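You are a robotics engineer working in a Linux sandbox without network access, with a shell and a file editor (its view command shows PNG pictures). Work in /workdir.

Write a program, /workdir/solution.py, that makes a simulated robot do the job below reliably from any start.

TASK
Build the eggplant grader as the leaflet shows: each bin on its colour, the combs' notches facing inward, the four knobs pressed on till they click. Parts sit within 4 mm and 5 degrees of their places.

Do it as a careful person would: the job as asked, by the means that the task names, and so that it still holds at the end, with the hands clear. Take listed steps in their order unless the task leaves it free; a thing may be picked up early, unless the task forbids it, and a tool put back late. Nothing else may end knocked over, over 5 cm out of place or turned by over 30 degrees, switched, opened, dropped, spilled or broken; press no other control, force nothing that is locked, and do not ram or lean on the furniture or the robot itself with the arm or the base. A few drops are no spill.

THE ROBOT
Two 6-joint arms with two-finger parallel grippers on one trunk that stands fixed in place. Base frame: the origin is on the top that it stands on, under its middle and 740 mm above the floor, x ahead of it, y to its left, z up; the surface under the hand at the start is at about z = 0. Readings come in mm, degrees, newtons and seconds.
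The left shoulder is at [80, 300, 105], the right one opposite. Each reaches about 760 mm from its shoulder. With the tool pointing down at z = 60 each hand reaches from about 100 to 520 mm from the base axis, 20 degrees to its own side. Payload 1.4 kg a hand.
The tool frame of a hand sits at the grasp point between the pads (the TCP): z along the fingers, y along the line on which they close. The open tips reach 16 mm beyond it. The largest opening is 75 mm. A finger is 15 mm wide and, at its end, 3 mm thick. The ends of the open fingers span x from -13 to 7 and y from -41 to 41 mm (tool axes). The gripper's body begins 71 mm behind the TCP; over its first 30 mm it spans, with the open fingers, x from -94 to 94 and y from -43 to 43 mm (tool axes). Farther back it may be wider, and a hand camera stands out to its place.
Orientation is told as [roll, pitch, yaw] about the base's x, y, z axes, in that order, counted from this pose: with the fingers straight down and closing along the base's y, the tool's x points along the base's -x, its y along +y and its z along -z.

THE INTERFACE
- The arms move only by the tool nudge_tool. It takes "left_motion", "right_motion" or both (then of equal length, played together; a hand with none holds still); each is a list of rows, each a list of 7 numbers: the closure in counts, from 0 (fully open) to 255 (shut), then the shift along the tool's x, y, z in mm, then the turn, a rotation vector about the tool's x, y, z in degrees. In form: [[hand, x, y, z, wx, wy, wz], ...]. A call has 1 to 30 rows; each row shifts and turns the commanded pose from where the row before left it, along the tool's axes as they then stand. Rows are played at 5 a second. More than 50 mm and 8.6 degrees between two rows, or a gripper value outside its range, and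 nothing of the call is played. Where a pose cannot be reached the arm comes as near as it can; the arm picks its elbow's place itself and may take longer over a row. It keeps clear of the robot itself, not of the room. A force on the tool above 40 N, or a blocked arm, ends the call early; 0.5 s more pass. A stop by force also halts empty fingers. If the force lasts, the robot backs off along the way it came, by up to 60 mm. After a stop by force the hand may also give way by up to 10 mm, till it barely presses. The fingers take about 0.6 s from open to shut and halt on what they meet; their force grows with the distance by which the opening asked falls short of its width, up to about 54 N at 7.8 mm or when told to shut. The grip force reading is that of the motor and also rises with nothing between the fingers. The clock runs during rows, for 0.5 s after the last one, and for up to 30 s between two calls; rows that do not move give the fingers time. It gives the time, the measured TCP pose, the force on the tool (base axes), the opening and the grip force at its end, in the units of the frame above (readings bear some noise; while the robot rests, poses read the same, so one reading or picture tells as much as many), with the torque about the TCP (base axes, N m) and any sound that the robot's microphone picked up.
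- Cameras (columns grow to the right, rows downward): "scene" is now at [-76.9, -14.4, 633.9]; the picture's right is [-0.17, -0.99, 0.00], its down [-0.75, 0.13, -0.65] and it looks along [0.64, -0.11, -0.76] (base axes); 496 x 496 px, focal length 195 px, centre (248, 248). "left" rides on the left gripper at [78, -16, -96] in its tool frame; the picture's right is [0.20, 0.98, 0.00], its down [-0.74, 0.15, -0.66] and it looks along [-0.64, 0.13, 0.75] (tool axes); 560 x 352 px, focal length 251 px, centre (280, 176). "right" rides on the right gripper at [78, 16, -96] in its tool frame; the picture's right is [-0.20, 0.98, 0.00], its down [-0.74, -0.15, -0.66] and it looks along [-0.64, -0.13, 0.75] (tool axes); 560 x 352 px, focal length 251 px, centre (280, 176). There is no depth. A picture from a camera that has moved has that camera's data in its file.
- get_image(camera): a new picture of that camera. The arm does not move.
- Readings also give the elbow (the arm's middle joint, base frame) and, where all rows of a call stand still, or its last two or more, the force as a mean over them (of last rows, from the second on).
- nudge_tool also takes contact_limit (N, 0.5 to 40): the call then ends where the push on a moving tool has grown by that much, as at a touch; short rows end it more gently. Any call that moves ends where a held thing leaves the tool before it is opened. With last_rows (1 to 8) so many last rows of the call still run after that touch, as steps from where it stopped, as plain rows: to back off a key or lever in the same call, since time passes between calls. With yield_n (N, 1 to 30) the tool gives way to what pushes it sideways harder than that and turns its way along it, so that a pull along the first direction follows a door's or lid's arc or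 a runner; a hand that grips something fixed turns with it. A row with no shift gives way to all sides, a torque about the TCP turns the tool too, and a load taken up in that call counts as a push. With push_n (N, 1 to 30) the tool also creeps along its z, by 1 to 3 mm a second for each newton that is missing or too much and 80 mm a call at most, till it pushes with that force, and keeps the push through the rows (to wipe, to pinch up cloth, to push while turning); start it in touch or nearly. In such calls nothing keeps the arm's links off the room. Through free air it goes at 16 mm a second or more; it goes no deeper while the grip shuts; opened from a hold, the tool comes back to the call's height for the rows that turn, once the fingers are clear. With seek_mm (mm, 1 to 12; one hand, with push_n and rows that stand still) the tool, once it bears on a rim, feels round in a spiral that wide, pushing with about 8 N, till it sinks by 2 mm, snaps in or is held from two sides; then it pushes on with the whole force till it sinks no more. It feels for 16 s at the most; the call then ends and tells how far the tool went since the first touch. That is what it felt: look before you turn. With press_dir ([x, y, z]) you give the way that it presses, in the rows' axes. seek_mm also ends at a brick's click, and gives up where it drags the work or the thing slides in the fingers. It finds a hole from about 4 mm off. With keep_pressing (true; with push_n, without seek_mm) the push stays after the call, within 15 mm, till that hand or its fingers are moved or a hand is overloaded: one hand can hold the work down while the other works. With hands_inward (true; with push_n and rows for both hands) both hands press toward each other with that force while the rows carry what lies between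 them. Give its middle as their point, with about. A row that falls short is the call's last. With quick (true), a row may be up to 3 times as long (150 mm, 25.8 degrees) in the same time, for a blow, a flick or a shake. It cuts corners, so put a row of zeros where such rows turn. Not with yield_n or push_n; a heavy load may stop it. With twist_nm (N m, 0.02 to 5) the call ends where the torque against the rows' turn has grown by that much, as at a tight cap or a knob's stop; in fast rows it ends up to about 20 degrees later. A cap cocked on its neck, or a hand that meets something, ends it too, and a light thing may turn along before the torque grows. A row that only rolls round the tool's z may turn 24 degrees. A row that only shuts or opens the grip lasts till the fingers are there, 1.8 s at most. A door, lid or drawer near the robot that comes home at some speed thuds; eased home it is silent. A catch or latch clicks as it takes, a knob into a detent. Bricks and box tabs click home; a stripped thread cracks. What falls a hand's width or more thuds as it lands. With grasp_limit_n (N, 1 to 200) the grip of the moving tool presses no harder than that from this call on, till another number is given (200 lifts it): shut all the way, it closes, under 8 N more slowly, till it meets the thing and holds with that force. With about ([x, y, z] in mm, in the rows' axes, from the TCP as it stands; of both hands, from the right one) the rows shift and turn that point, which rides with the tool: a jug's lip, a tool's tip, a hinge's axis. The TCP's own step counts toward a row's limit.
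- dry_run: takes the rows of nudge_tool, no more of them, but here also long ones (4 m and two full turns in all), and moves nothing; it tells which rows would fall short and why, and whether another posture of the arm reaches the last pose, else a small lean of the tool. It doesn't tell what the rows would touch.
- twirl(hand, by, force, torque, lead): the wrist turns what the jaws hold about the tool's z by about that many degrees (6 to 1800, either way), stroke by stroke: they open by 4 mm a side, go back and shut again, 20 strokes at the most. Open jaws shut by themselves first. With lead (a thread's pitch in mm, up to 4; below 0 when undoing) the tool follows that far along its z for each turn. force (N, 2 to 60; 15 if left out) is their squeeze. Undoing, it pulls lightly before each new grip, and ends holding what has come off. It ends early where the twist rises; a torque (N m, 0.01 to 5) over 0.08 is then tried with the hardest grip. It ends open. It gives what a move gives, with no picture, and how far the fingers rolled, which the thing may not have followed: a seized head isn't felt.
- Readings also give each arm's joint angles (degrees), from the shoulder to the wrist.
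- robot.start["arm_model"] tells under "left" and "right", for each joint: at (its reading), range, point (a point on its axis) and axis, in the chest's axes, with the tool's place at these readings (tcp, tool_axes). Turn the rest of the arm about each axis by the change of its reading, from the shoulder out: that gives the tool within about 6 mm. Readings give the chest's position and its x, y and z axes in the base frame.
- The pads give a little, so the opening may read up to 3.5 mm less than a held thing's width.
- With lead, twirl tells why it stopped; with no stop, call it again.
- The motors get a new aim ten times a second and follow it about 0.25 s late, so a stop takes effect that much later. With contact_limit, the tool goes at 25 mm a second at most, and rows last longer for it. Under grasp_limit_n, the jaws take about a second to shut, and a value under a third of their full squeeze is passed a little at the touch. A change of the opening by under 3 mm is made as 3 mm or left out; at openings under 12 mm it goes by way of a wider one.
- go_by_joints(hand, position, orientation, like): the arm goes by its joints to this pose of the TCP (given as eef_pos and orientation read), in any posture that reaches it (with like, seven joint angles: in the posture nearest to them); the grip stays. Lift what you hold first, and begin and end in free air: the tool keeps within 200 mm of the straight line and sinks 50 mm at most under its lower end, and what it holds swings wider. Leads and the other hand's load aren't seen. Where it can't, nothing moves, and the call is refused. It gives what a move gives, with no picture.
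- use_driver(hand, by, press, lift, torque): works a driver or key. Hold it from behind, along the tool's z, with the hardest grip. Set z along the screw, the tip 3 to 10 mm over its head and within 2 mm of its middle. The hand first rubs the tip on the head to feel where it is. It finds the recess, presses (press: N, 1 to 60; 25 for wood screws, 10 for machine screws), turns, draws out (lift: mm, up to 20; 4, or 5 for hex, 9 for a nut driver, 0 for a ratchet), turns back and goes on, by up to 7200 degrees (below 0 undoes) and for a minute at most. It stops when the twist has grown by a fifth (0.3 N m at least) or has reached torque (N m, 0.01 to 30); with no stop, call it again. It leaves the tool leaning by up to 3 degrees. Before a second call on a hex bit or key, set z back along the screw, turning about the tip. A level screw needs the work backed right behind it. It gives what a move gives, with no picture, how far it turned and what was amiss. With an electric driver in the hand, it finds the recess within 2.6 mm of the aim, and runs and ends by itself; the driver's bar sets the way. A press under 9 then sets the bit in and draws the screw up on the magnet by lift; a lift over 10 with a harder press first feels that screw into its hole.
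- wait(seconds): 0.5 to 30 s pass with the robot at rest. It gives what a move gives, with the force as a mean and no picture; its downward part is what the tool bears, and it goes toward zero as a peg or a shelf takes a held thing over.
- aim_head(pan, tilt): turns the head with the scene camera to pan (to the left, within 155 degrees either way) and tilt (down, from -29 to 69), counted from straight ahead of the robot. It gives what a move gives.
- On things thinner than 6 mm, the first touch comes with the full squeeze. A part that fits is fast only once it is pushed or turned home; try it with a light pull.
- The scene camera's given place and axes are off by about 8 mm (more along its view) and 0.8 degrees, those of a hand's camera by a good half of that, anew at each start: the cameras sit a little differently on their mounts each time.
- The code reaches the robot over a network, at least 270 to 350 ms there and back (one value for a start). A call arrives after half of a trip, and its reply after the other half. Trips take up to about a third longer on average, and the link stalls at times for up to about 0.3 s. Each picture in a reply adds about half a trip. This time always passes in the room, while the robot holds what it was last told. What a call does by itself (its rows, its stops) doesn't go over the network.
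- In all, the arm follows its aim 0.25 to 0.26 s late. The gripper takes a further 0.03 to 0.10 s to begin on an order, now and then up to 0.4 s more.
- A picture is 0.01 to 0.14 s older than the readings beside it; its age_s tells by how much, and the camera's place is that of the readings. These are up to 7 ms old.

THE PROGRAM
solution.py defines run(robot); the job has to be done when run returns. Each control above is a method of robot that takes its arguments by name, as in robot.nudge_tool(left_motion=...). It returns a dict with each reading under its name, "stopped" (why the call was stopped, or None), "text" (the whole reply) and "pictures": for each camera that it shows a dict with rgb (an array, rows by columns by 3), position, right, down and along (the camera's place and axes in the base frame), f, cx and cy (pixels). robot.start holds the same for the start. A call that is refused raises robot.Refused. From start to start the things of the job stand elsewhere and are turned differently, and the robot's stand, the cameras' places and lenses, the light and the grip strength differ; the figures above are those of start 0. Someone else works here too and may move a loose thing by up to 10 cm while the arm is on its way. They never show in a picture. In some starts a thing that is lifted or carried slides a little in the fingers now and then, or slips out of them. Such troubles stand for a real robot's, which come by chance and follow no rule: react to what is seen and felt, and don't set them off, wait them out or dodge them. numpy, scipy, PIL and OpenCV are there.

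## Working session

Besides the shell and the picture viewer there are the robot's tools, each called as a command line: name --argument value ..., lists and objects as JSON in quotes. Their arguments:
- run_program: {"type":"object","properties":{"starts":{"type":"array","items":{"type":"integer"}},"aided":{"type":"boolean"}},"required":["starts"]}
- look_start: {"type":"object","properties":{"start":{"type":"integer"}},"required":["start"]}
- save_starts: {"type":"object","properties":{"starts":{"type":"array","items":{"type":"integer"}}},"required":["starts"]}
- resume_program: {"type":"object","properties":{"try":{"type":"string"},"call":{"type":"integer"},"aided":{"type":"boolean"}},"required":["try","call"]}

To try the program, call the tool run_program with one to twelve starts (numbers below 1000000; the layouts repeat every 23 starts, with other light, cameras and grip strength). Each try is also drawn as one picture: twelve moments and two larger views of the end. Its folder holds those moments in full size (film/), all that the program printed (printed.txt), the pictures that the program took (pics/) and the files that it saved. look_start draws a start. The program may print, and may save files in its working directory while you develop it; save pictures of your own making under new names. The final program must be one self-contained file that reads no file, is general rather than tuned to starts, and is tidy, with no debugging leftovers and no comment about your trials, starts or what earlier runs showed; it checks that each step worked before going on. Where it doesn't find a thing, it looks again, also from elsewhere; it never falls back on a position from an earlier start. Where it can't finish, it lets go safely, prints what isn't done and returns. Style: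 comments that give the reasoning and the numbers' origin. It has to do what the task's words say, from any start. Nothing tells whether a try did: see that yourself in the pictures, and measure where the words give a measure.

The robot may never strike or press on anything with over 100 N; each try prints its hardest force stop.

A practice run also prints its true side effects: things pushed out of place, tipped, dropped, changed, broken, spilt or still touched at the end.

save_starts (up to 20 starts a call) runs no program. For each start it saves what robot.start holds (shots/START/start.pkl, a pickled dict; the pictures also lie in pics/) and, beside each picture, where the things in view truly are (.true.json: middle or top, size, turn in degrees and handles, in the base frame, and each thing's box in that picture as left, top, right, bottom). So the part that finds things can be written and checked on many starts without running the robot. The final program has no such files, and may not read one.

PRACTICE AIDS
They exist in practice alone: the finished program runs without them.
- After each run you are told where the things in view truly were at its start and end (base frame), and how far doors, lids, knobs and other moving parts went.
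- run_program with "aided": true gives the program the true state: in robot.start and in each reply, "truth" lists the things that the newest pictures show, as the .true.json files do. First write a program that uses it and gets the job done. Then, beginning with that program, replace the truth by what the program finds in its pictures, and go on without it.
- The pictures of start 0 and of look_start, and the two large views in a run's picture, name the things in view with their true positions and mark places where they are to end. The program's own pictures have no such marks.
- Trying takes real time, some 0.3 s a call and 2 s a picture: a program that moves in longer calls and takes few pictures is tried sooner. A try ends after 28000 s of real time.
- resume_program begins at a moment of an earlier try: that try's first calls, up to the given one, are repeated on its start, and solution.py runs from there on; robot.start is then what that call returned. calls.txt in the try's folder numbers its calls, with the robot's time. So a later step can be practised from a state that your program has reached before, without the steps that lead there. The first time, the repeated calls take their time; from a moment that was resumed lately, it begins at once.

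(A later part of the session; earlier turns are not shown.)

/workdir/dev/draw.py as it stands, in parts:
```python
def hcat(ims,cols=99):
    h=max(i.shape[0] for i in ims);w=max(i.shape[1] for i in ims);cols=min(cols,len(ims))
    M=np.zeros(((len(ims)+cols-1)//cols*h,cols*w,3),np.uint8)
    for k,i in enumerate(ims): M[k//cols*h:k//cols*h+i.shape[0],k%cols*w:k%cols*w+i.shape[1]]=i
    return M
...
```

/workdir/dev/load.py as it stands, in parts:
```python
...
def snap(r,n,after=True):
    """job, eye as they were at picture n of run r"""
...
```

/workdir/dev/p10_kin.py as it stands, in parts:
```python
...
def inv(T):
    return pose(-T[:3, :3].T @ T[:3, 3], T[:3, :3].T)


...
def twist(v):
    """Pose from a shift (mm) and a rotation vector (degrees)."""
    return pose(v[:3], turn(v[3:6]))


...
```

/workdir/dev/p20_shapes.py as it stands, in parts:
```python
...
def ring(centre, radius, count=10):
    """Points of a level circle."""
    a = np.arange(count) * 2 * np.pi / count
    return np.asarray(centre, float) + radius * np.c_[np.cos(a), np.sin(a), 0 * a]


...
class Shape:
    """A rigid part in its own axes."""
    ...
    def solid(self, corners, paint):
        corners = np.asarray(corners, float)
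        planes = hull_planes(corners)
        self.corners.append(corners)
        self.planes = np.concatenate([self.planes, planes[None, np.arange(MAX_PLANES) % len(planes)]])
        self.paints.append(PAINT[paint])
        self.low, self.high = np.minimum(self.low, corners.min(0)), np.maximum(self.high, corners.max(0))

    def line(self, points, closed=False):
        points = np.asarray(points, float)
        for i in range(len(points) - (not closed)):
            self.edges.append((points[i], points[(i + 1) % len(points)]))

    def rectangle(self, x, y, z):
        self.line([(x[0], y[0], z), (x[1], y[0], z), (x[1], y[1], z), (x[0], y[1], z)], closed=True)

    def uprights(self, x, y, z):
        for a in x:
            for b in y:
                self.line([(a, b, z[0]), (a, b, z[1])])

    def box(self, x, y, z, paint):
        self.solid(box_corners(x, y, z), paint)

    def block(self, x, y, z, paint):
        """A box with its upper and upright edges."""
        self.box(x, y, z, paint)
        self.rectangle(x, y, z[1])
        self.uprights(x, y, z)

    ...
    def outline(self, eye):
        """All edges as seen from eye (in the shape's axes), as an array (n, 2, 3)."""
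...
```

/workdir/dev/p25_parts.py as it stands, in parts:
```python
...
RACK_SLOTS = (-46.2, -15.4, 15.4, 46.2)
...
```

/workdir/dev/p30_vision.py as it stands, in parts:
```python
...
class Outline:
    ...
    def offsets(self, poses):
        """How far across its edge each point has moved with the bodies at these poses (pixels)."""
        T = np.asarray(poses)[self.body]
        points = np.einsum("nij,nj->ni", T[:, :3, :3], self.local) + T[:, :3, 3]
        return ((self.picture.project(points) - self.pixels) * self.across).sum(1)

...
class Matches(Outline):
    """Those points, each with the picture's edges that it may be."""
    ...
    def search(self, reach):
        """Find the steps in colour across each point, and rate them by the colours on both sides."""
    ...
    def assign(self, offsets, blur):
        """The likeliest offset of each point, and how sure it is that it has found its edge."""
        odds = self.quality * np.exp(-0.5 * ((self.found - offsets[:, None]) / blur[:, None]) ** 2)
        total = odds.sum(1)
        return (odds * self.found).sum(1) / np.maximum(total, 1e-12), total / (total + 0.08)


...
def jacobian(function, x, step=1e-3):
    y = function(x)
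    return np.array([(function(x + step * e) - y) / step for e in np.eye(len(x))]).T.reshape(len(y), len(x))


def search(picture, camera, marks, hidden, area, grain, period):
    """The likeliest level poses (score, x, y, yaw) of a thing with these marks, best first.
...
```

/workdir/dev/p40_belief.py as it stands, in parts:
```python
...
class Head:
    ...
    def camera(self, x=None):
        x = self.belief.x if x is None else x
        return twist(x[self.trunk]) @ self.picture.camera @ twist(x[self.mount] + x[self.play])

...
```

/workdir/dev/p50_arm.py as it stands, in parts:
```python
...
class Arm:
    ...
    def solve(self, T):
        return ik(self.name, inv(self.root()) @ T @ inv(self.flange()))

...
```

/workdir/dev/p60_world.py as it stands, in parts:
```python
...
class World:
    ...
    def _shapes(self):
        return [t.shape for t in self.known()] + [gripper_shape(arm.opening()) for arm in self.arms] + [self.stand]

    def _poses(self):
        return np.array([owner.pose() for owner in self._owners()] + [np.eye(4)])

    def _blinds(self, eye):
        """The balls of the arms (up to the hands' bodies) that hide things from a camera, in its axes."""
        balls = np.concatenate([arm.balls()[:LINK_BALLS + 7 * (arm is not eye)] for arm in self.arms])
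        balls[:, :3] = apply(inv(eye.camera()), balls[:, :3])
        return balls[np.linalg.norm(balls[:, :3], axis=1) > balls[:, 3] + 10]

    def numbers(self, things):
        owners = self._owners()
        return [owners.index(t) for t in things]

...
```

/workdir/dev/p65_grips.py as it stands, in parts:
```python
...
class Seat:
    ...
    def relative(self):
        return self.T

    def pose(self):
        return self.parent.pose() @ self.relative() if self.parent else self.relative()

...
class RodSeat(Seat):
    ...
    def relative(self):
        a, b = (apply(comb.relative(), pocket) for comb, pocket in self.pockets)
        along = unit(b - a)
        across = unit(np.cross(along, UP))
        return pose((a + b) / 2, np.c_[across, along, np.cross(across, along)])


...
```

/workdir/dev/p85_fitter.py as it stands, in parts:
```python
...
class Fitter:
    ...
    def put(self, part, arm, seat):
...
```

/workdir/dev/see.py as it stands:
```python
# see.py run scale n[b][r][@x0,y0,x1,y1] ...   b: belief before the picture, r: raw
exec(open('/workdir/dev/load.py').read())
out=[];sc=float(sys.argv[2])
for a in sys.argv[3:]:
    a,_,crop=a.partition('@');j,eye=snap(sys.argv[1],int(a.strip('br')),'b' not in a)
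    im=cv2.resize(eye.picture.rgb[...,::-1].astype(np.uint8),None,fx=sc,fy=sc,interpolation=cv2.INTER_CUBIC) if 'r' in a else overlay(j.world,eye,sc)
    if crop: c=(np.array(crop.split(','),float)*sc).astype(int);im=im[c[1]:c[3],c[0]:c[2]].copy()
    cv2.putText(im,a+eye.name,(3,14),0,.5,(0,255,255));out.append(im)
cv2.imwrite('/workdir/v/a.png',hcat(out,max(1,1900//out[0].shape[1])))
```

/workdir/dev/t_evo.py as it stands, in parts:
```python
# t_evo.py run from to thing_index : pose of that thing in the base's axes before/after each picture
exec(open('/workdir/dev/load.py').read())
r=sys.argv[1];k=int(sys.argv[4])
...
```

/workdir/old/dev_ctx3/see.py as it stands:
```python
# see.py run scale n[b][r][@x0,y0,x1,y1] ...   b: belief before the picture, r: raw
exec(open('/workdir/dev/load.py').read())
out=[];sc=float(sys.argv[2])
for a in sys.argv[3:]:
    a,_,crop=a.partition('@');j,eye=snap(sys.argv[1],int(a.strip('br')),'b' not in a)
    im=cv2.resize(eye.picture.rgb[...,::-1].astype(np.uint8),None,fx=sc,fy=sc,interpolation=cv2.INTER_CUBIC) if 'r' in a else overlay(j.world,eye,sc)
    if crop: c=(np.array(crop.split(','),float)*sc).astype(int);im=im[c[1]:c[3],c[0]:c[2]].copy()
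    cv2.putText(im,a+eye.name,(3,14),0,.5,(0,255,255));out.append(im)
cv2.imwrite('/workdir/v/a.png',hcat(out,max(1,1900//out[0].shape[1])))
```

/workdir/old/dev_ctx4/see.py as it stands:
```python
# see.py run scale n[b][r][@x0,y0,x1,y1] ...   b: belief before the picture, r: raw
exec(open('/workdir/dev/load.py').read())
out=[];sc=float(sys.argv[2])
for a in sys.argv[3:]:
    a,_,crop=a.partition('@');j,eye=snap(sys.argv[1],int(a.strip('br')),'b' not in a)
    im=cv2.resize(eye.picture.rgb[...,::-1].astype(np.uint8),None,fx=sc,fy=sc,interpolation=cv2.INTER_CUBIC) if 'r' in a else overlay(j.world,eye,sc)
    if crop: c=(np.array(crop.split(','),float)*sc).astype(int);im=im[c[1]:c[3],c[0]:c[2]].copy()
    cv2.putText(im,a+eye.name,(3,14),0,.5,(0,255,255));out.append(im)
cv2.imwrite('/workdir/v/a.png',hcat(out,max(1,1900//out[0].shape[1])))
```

View /workdir/v/a.png

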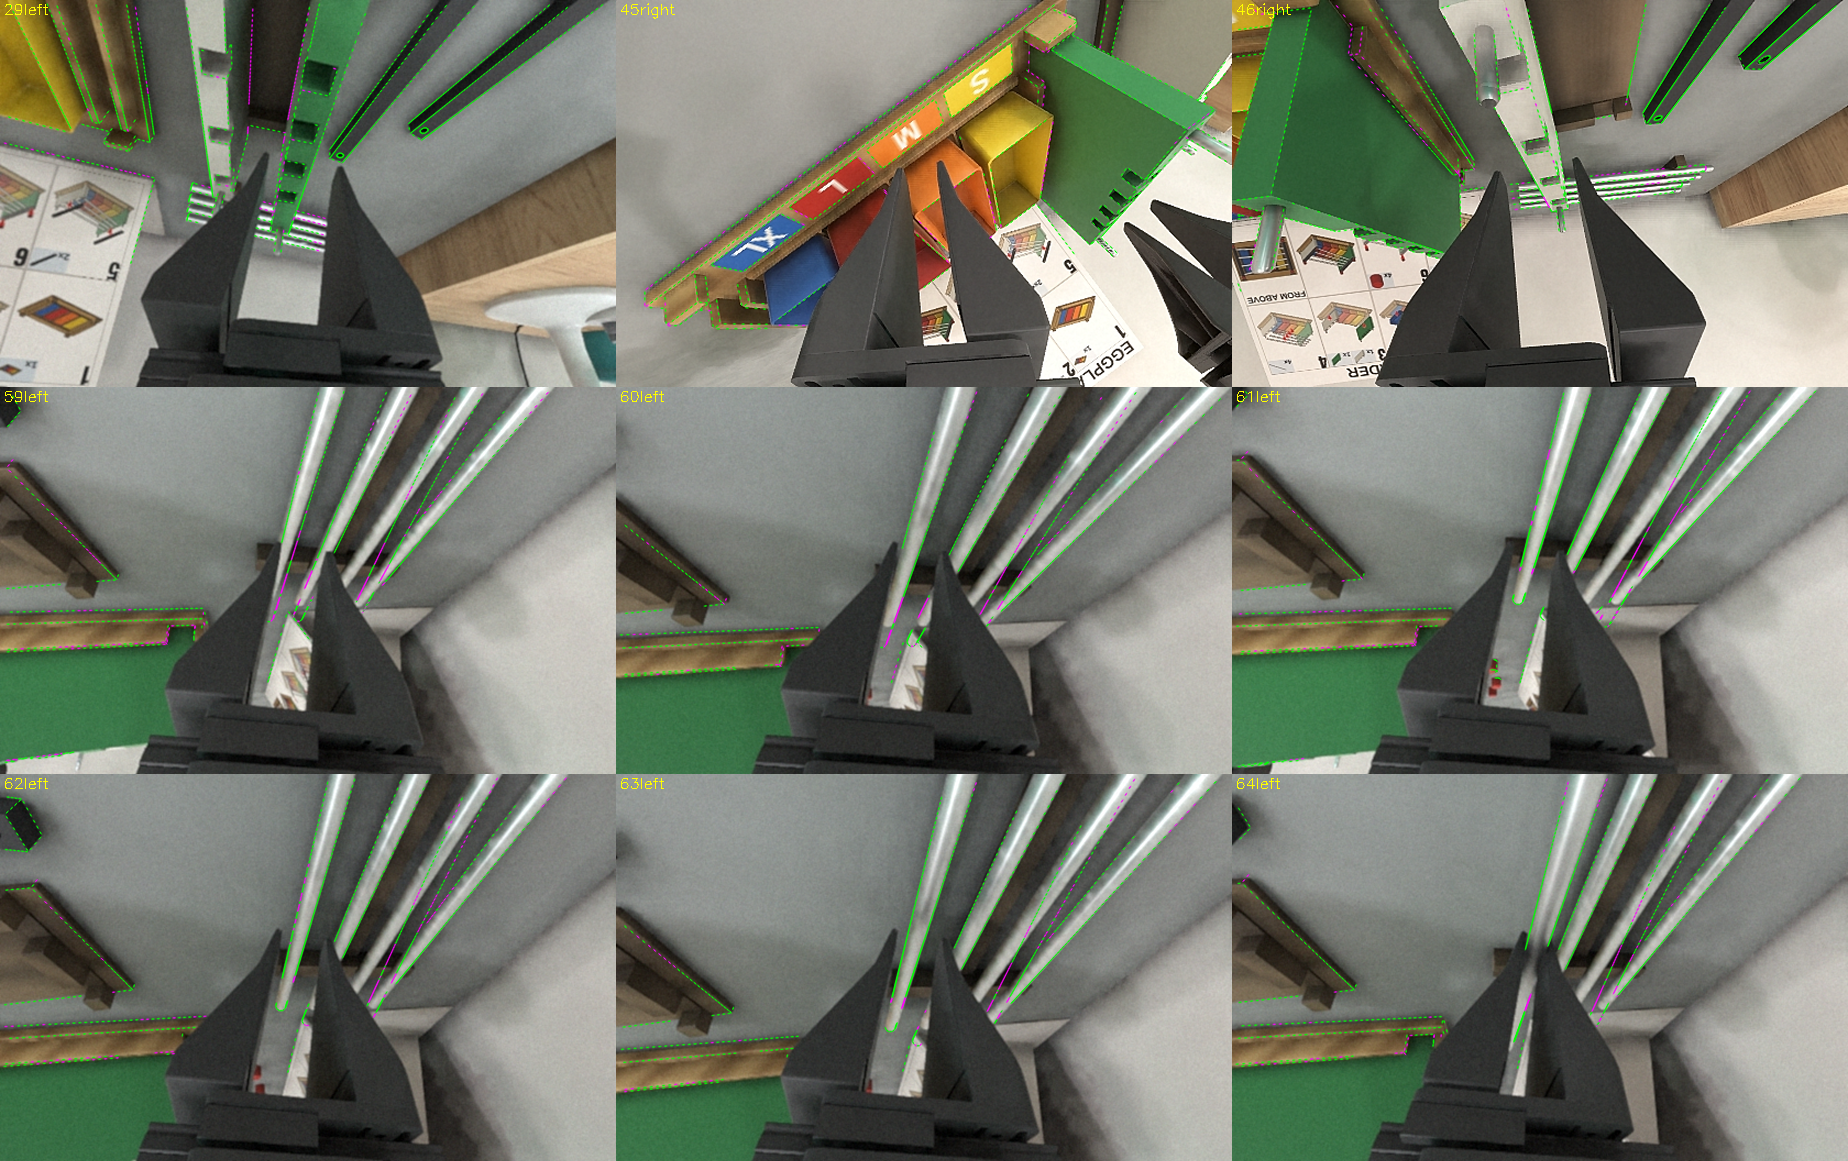

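```bash
cd /workdir && grep -n "rod\|rest" runs/014_start0/log.txt | head -12 | cut -c1-200; python3 - <<'E'
import json
for n in range(23):
    out={}
    for c in ('scene','left','right'):
        for t in json.load(open(f'/workdir/shots/{n}/pics/000_{c}.true.json'))['things']: out[t['name'],tuple(t['centre'])]=t
    r=[t for t in out.values() if 'rod' in t['name']]
    if n<2: print(r[0]); print([t for t in out.values() if 'rest' in t['name'] or 'rack' in t['name']])
    print(n,sorted([(t['centre'][0],t['centre'][1],t['yaw']) for t in r]))
E
```

```text
8:[7 p1 14s]   found rod rest scene 0.91 [585.  221.8  -0. ] 176
14:[10 p2 23s]   look scene leaflet base orangeb redbin combhol greenco whiteco rod rod rod rod keeperb keeperb knob 
37:[47 p15 85s]   look scene leaflet base yellowb orangeb redbin combhol greenco whiteco rod rod rod rod keeperb keeperb knob knob knob knob 
39:[49 p16 89s]   look right leaflet base yellowb orangeb redbin bluebin greenco whiteco rod rod rod knob knob 
50:[56 p18 100s]   look left leaflet base combhol greenco whiteco rod rod rod rod keeperb 
53:[56 p18 101s]   found rod rest left 0.75 [562.  236.6  -0. ] -3
54:[56 p18 101s]   confirmed rod rest [562.  236.6  -0. ] -3
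56:[58 p19 106s]   look left combhol greenco whiteco rod rod rod rod keeperb keeperb 
78:[74 p24 128s]   look right leaflet base yellowb bluebin combhol whiteco rod rod rod rod knob knob knob 
80:[77 p25 135s]   look left leaflet base yellowb combhol greenco whiteco rod rod rod rod 
82:[79 p26 138s]   look right leaflet base yellowb combhol whiteco rod rod rod rod knob knob 
83:[80 p27 140s]   look left leaflet base yellowb combhol greenco whiteco rod rod rod rod 
{'name': 'grading rod', 'centre': [522.0, 238.0, 18.0], 'size': [10.0, 10.0, 286.0], 'yaw': 176.0, 'tilt': 90, 'foot_top_z': [12.0, 24.0]}
[]
0 [(522.0, 238.0, 176.0), (553.0, 236.0, 176.0), (584.0, 234.0, 176.0), (615.0, 232.0, 176.0)]
{'name': 'grading rod', 'centre': [552.0, 236.0, 18.0], 'size': [10.0, 10.0, 286.0], 'yaw': -168.0, 'tilt': 90, 'foot_top_z': [12.0, 24.0]}
[]
1 [(552.0, 236.0, -168.0), (582.0, 242.0, -168.0), (613.0, 248.0, -168.0), (643.0, 254.0, -168.0)]
2 [(548.0, 238.0, 173.0), (579.0, 234.0, 173.0), (610.0, 230.0, 173.0), (640.0, 226.0, 173.0)]
3 [(507.0, 316.0, 165.0), (537.0, 308.0, 165.0), (567.0, 299.0, 165.0), (596.0, 291.0, 165.0)]
4 [(519.0, 234.0, -177.0), (550.0, 236.0, -177.0), (580.0, 237.0, -177.0), (611.0, 239.0, -177.0)]
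5 [(518.0, 220.0, -173.0), (549.0, 223.0, -173.0), (580.0, 227.0, -173.0), (611.0, 230.0, -173.0)]
6 [(497.0, 284.0, 164.0), (526.0, 276.0, 164.0), (556.0, 267.0, 164.0), (586.0, 259.0, 164.0)]
7 [(498.0, 325.0, -167.0), (528.0, 333.0, -167.0), (558.0, 340.0, -167.0), (588.0, 347.0, -167.0)]
8 [(453.0, 220.0, 180.0), (484.0, 220.0, 180.0), (515.0, 220.0, 180.0), (546.0, 220.0, 180.0)]
9 [(574.0, 351.0, 155.0), (602.0, 338.0, 155.0), (630.0, 325.0, 155.0), (658.0, 312.0, 155.0)]
10 [(528.0, 223.0, -168.0), (558.0, 230.0, -168.0), (588.0, 236.0, -168.0), (619.0, 243.0, -168.0)]
11 [(542.0, 248.0, 175.0), (573.0, 246.0, 175.0), (604.0, 243.0, 175.0), (635.0, 240.0, 175.0)]
12 [(545.0, 251.0, 172.0), (575.0, 247.0, 172.0), (606.0, 243.0, 172.0), (637.0, 238.0, 172.0)]
13 [(523.0, 262.0, 176.0), (554.0, 260.0, 176.0), (585.0, 258.0, 176.0), (616.0, 256.0, 176.0)]
14 [(506.0, 224.0, -177.0), (537.0, 225.0, -177.0), (568.0, 227.0, -177.0), (598.0, 228.0, -177.0)]
15 [(523.0, 265.0, 157.0), (551.0, 253.0, 157.0), (580.0, 241.0, 157.0), (608.0, 229.0, 157.0)]
16 [(501.0, 226.0, -179.0), (532.0, 226.0, -179.0), (563.0, 226.0, -179.0), (594.0, 227.0, -179.0)]
17 [(543.0, 215.0, -154.0), (571.0, 228.0, -154.0), (599.0, 242.0, -154.0), (627.0, 255.0, -154.0)]
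18 [(527.0, 266.0, 167.0), (557.0, 259.0, 167.0), (587.0, 252.0, 167.0), (617.0, 245.0, 167.0)]
19 [(484.0, 271.0, -175.0), (514.0, 274.0, -175.0), (545.0, 276.0, -175.0), (576.0, 279.0, -175.0)]
20 [(534.0, 276.0, 157.0), (562.0, 264.0, 157.0), (591.0, 252.0, 157.0), (619.0, 239.0, 157.0)]
21 [(536.0, 233.0, -167.0), (567.0, 240.0, -167.0), (597.0, 247.0, -167.0), (627.0, 253.0, -167.0)]
22 [(521.0, 242.0, -164.0), (550.0, 251.0, -164.0), (580.0, 259.0, -164.0), (610.0, 268.0, -164.0)]
```

```bash
cd /workdir && python3 dev/see.py 18 3 61r@180,60,460,260 64r@180,60,460,260 46r@220,80,500,280 && cp v/a.png v/a1.png && python3 dev/see.py 14 3 18r@100,0,420,200 19r@100,0,420,200 && python3 - <<'E'
import cv2,numpy as np
a=cv2.imread('/workdir/v/a1.png');b=cv2.imread('/workdir/v/a.png')
w=max(a.shape[1],b.shape[1]);M=np.zeros((a.shape[0]+b.shape[0],w,3),np.uint8);M[:a.shape[0],:a.shape[1]]=a;M[a.shape[0]:,:b.shape[1]]=b
M=(255*(M/255.)**0.7).astype(np.uint8)
cv2.imwrite('/workdir/v/a.png',cv2.resize(M,None,fx=.8,fy=.8,interpolation=cv2.INTER_AREA))
E
```

```text
(no output)
```

View /workdir/v/a.png

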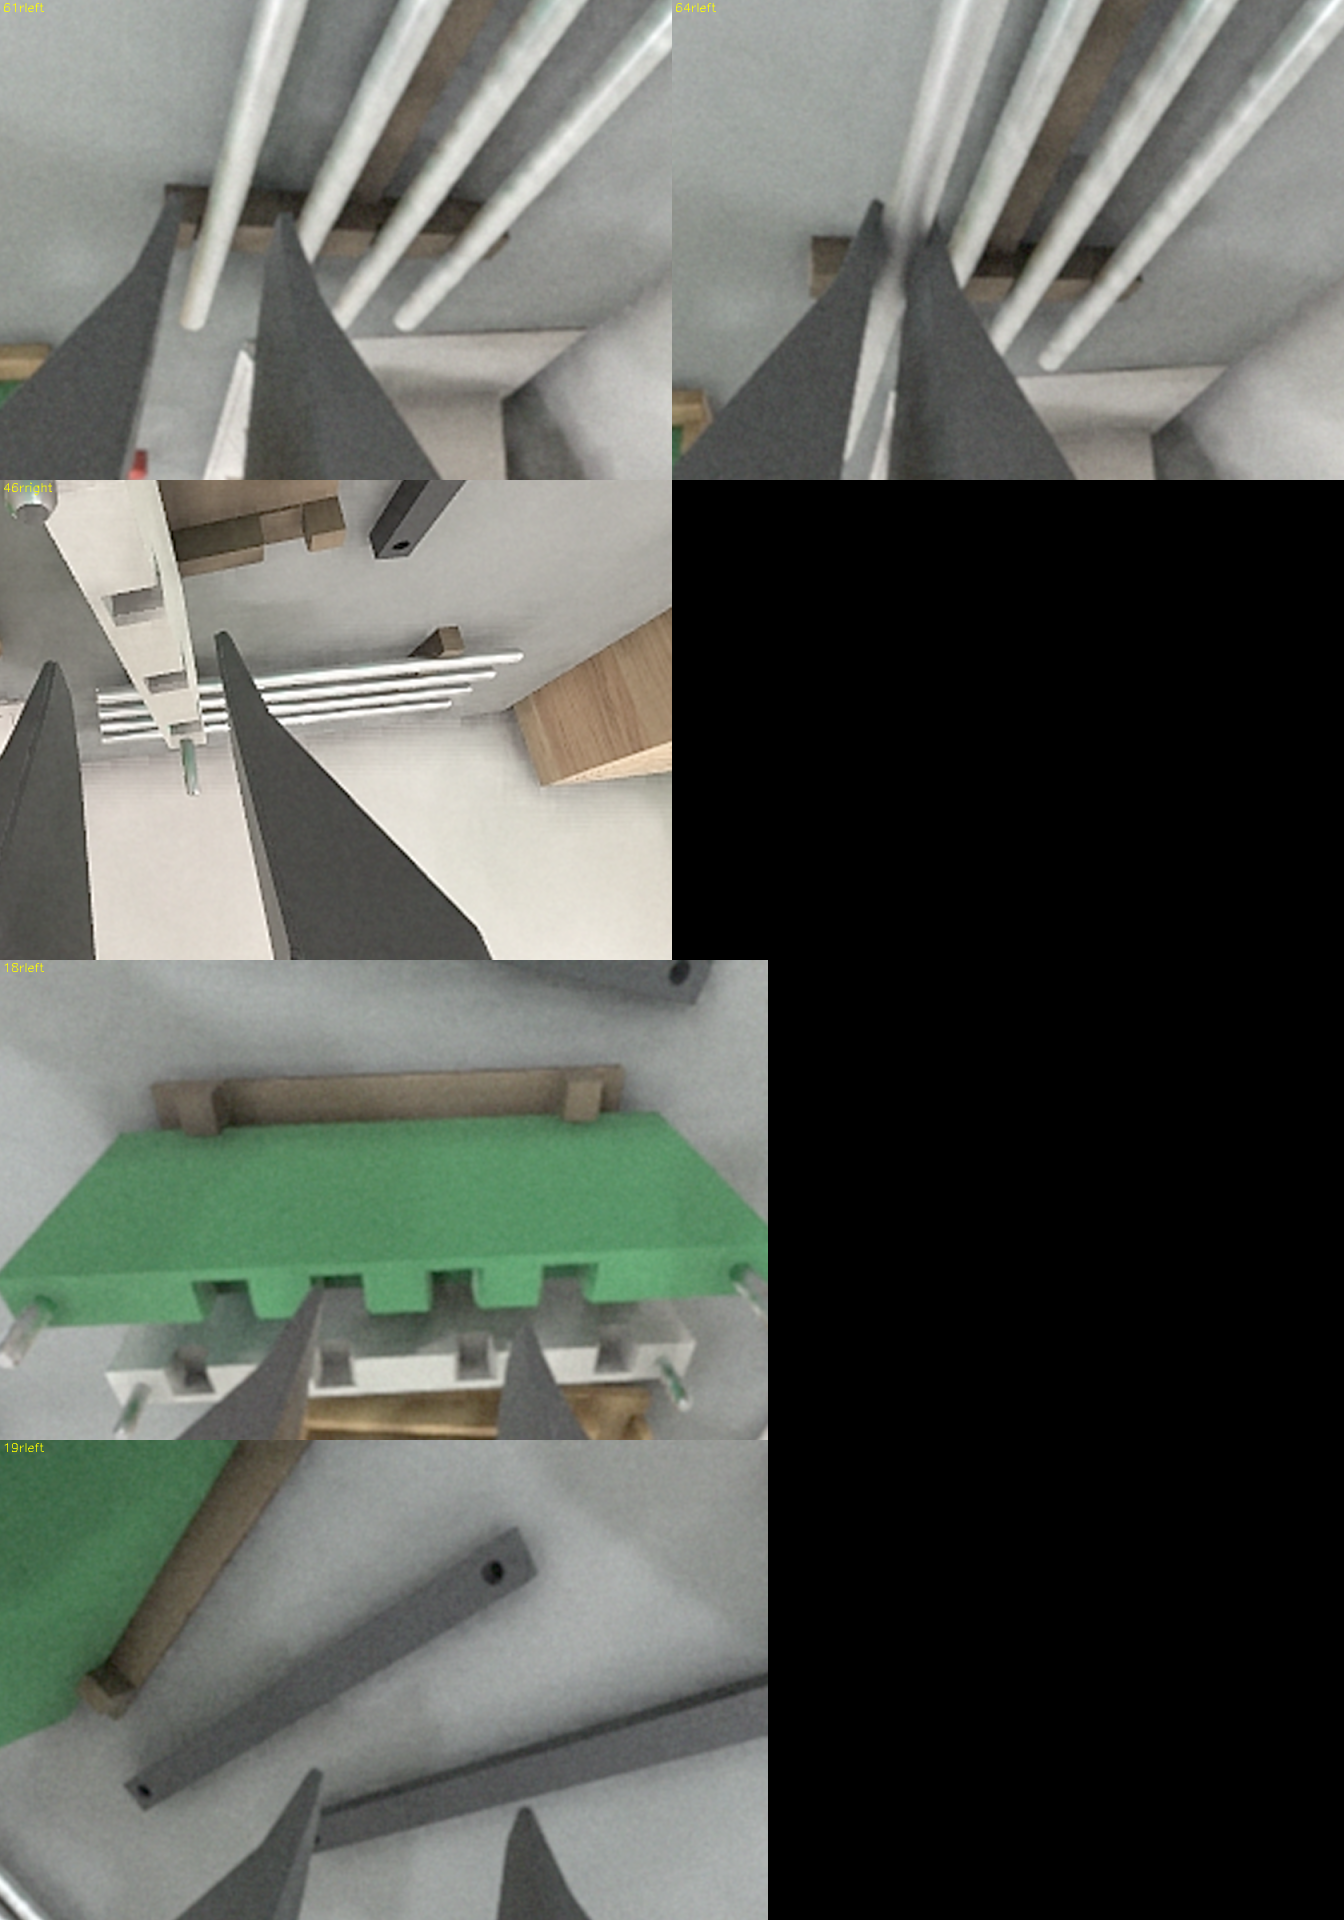

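```bash
cd /workdir && cp -r dev old/dev_ctx5 && cat > dev/dims.py <<'E'
# fit_dims(views, build, dims, free): views=[(picture, bodies(list of (shape,T in camera)), balls, {body number: key})]; build(key,dims)->Shape
def fit_dims(views,build,dims,free,rounds=5,prior=(3,3,3,1,1,1),show=True):
    dims=dict(dims);V=[np.zeros(6) for _ in views];nd=len(free)
    for it in range(rounds):
        blur=max(3.0*0.6**it,0.9);H=np.eye(nd)/9;g=np.zeros(nd);keep=[]
        keys={k for v in views for k in v[3].values()}
        shapes={k:[build(k,dims)]+[build(k,{**dims,f:dims[f]+0.01}) for f in free] for k in keys}
        for (pic,bodies,balls,which),v in zip(views,V):
            C=bodies[min(which)][1][:3,3]
            def moved(v): M=pose(C)@twist(v)@pose(-C);return [M@T if i in which else T for i,(s,T) in enumerate(bodies)]
            P=moved(v);bs=[(shapes[which[i]][0] if i in which else s,T) for i,((s,_),T) in enumerate(zip(bodies,P))]
            m=Matches(pic,bs,list(which),balls);m.search(int(2*blur)+2);n=len(m.pixels)
            aim,sure=m.assign(np.zeros(n),np.full(n,blur));wt=sure/m.variance
            Jv=jacobian(lambda u:m.offsets(moved(u)),v);Jd=np.zeros((n,nd));loc=m.local.copy()
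            for i,k in which.items():
                r=m.body==i;eye=inv(P[i])[:3,3];E0=shapes[k][0].outline(eye)[m.edge[r]]
                s=(np.linalg.norm(loc[r]-E0[:,0],axis=1)/np.linalg.norm(E0[:,1]-E0[:,0],axis=1))[:,None]
                for a in range(nd):
                    E=shapes[k][a+1].outline(eye)[m.edge[r]];m.local=loc.copy();m.local[r]=E[:,0]+s*(E[:,1]-E[:,0]);Jd[:,a]+=m.offsets(P)/0.01
            m.local=loc;Pi=np.diag(1/np.square(prior));Hv=Jv.T@(Jv*wt[:,None])+Pi;gv=Jv.T@(wt*aim)-Pi@v;B=Jd.T@(Jv*wt[:,None])
            H+=Jd.T@(Jd*wt[:,None])-B@np.linalg.solve(Hv,B.T);g+=Jd.T@(wt*aim)-B@np.linalg.solve(Hv,gv);keep.append((Hv,gv,B,sure.mean(),bs,m,sure))
        d=np.linalg.solve(H,g)
        for k,(Hv,gv,B,*_) in enumerate(keep): V[k]=V[k]+np.linalg.solve(Hv,gv-B.T@d)
        for f,x in zip(free,d): dims[f]+=x
    if show: print(' '.join('%s=%.2f(%.2f)'%(f,dims[f],s) for f,s in zip(free,np.sqrt(np.diag(np.linalg.inv(H))))),'| share',np.round([k[3] for k in keep],2))
    return dims,keep,V
def view_of(w,eye,which):
    return (eye.picture,list(zip(w._shapes(),inv(eye.camera())@w._poses())),w._blinds(eye),{w.numbers([t])[0]:k for t,k in which.items()})
def draw_matches(m,sure,scale=2):
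    im=cv2.resize(m.picture.rgb[...,::-1].astype(np.uint8),None,fx=scale,fy=scale,interpolation=cv2.INTER_CUBIC)
    for p,a,w in zip(m.pixels,m.across,sure):
        t=np.array([a[1],-a[0]])*1.1
        cv2.line(im,*[tuple(np.round(((p+k*t+0.5)*scale-0.5)*16).astype(int)) for k in (-1,1)],(0,255,0) if w>0.5 else (255,0,255),1,cv2.LINE_AA,4)
    return im
E
cat > dev/t_rack.py <<'E'
exec(open('/workdir/dev/load.py').read());exec(open('/workdir/dev/dims.py').read())
def build(k,d):
    s=Shape()
    if k=='rod':
        R=d['r'];ends=[ring((0,0,y),R)[:,[0,2,1]] for y in (-143,143)]
        s.solid(np.concatenate(ends),'steel');s.rounds.append((np.array([0,-143,0]),np.array([0,143,0]),R))
        for e in ends: s.line(e,closed=True)
        return s
    s.block((-d['pw'],d['pw']),(-d['a'],d['a']),(0,d['ph']),'brown')
    cuts=[-d['w']]+[x+k*d['s'] for x in RACK_SLOTS for k in (-1,1)]+[d['w']]
    for y in ((-d['b'],-d['a']),(d['a'],d['b'])):
        s.box((-d['w'],d['w']),y,(0,13),'brown');s.rectangle((-d['w'],d['w']),y,0);s.uprights((-d['w'],d['w']),y,(0,d['h']))
        for x in zip(cuts[::2],cuts[1::2]): s.box(x,y,(13,d['h']),'brown');s.rectangle(x,y,d['h'])
    return s
j,eye=snap(18,31);w=j.world;good=[(t.parent,t.relative()) for t in w.things]
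views=[]
for r,n in [(18,29),(18,46),(18,47),(18,59),(18,60),(18,61),(18,62),(18,63)]:
    j,eye=snap(r,n,False);w=j.world
    for k in range(9,14):
        w.things[k].put(good[k][0],good[k][1] if k==9 else pose((RACK_SLOTS[k-10],0,18)),np.zeros(6))
    views.append(view_of(w,eye,{w.things[k]:'rack' if k==9 else 'rod' for k in range(9,14)}))
d,keep,V=fit_dims(views,build,dict(r=5,pw=12,ph=4,a=80,b=94,w=60,s=6.5,h=23),['r','pw','ph','a','b','w','s','h'],rounds=8)
print(np.array(V))
cv2.imwrite('/workdir/v/a.png',hcat([draw_matches(keep[k][5],keep[k][6],3)[200:800,550:1480] for k in (1,3,5,7)],2))
E
python3 dev/t_rack.py
```

```text
r=4.86(0.02) pw=10.88(0.32) ph=4.49(0.42) a=84.33(0.31) b=97.95(0.34) w=59.93(0.22) s=4.17(0.19) h=17.22(0.15) | share [0.8  0.89 0.89 0.83 0.86 0.85 0.83 0.85]
[[-2.55  1.18  2.16  1.2  -0.92  1.04]
 [-1.73 -0.03  1.24  2.32 -1.8  -0.64]
 [-2.82  0.81  4.17 -0.35 -1.48  0.55]
 [-0.79 -4.   -1.36 -0.31 -1.04  0.22]
 [ 0.39 -0.34 -1.33 -0.47 -0.99  0.25]
 [ 1.9  -0.43 -2.89 -0.44 -0.71  0.24]
 [ 1.25 -3.17 -6.2   0.01 -0.29  0.  ]
 [ 1.08 -2.   -2.22 -0.16 -1.03  0.18]]
```

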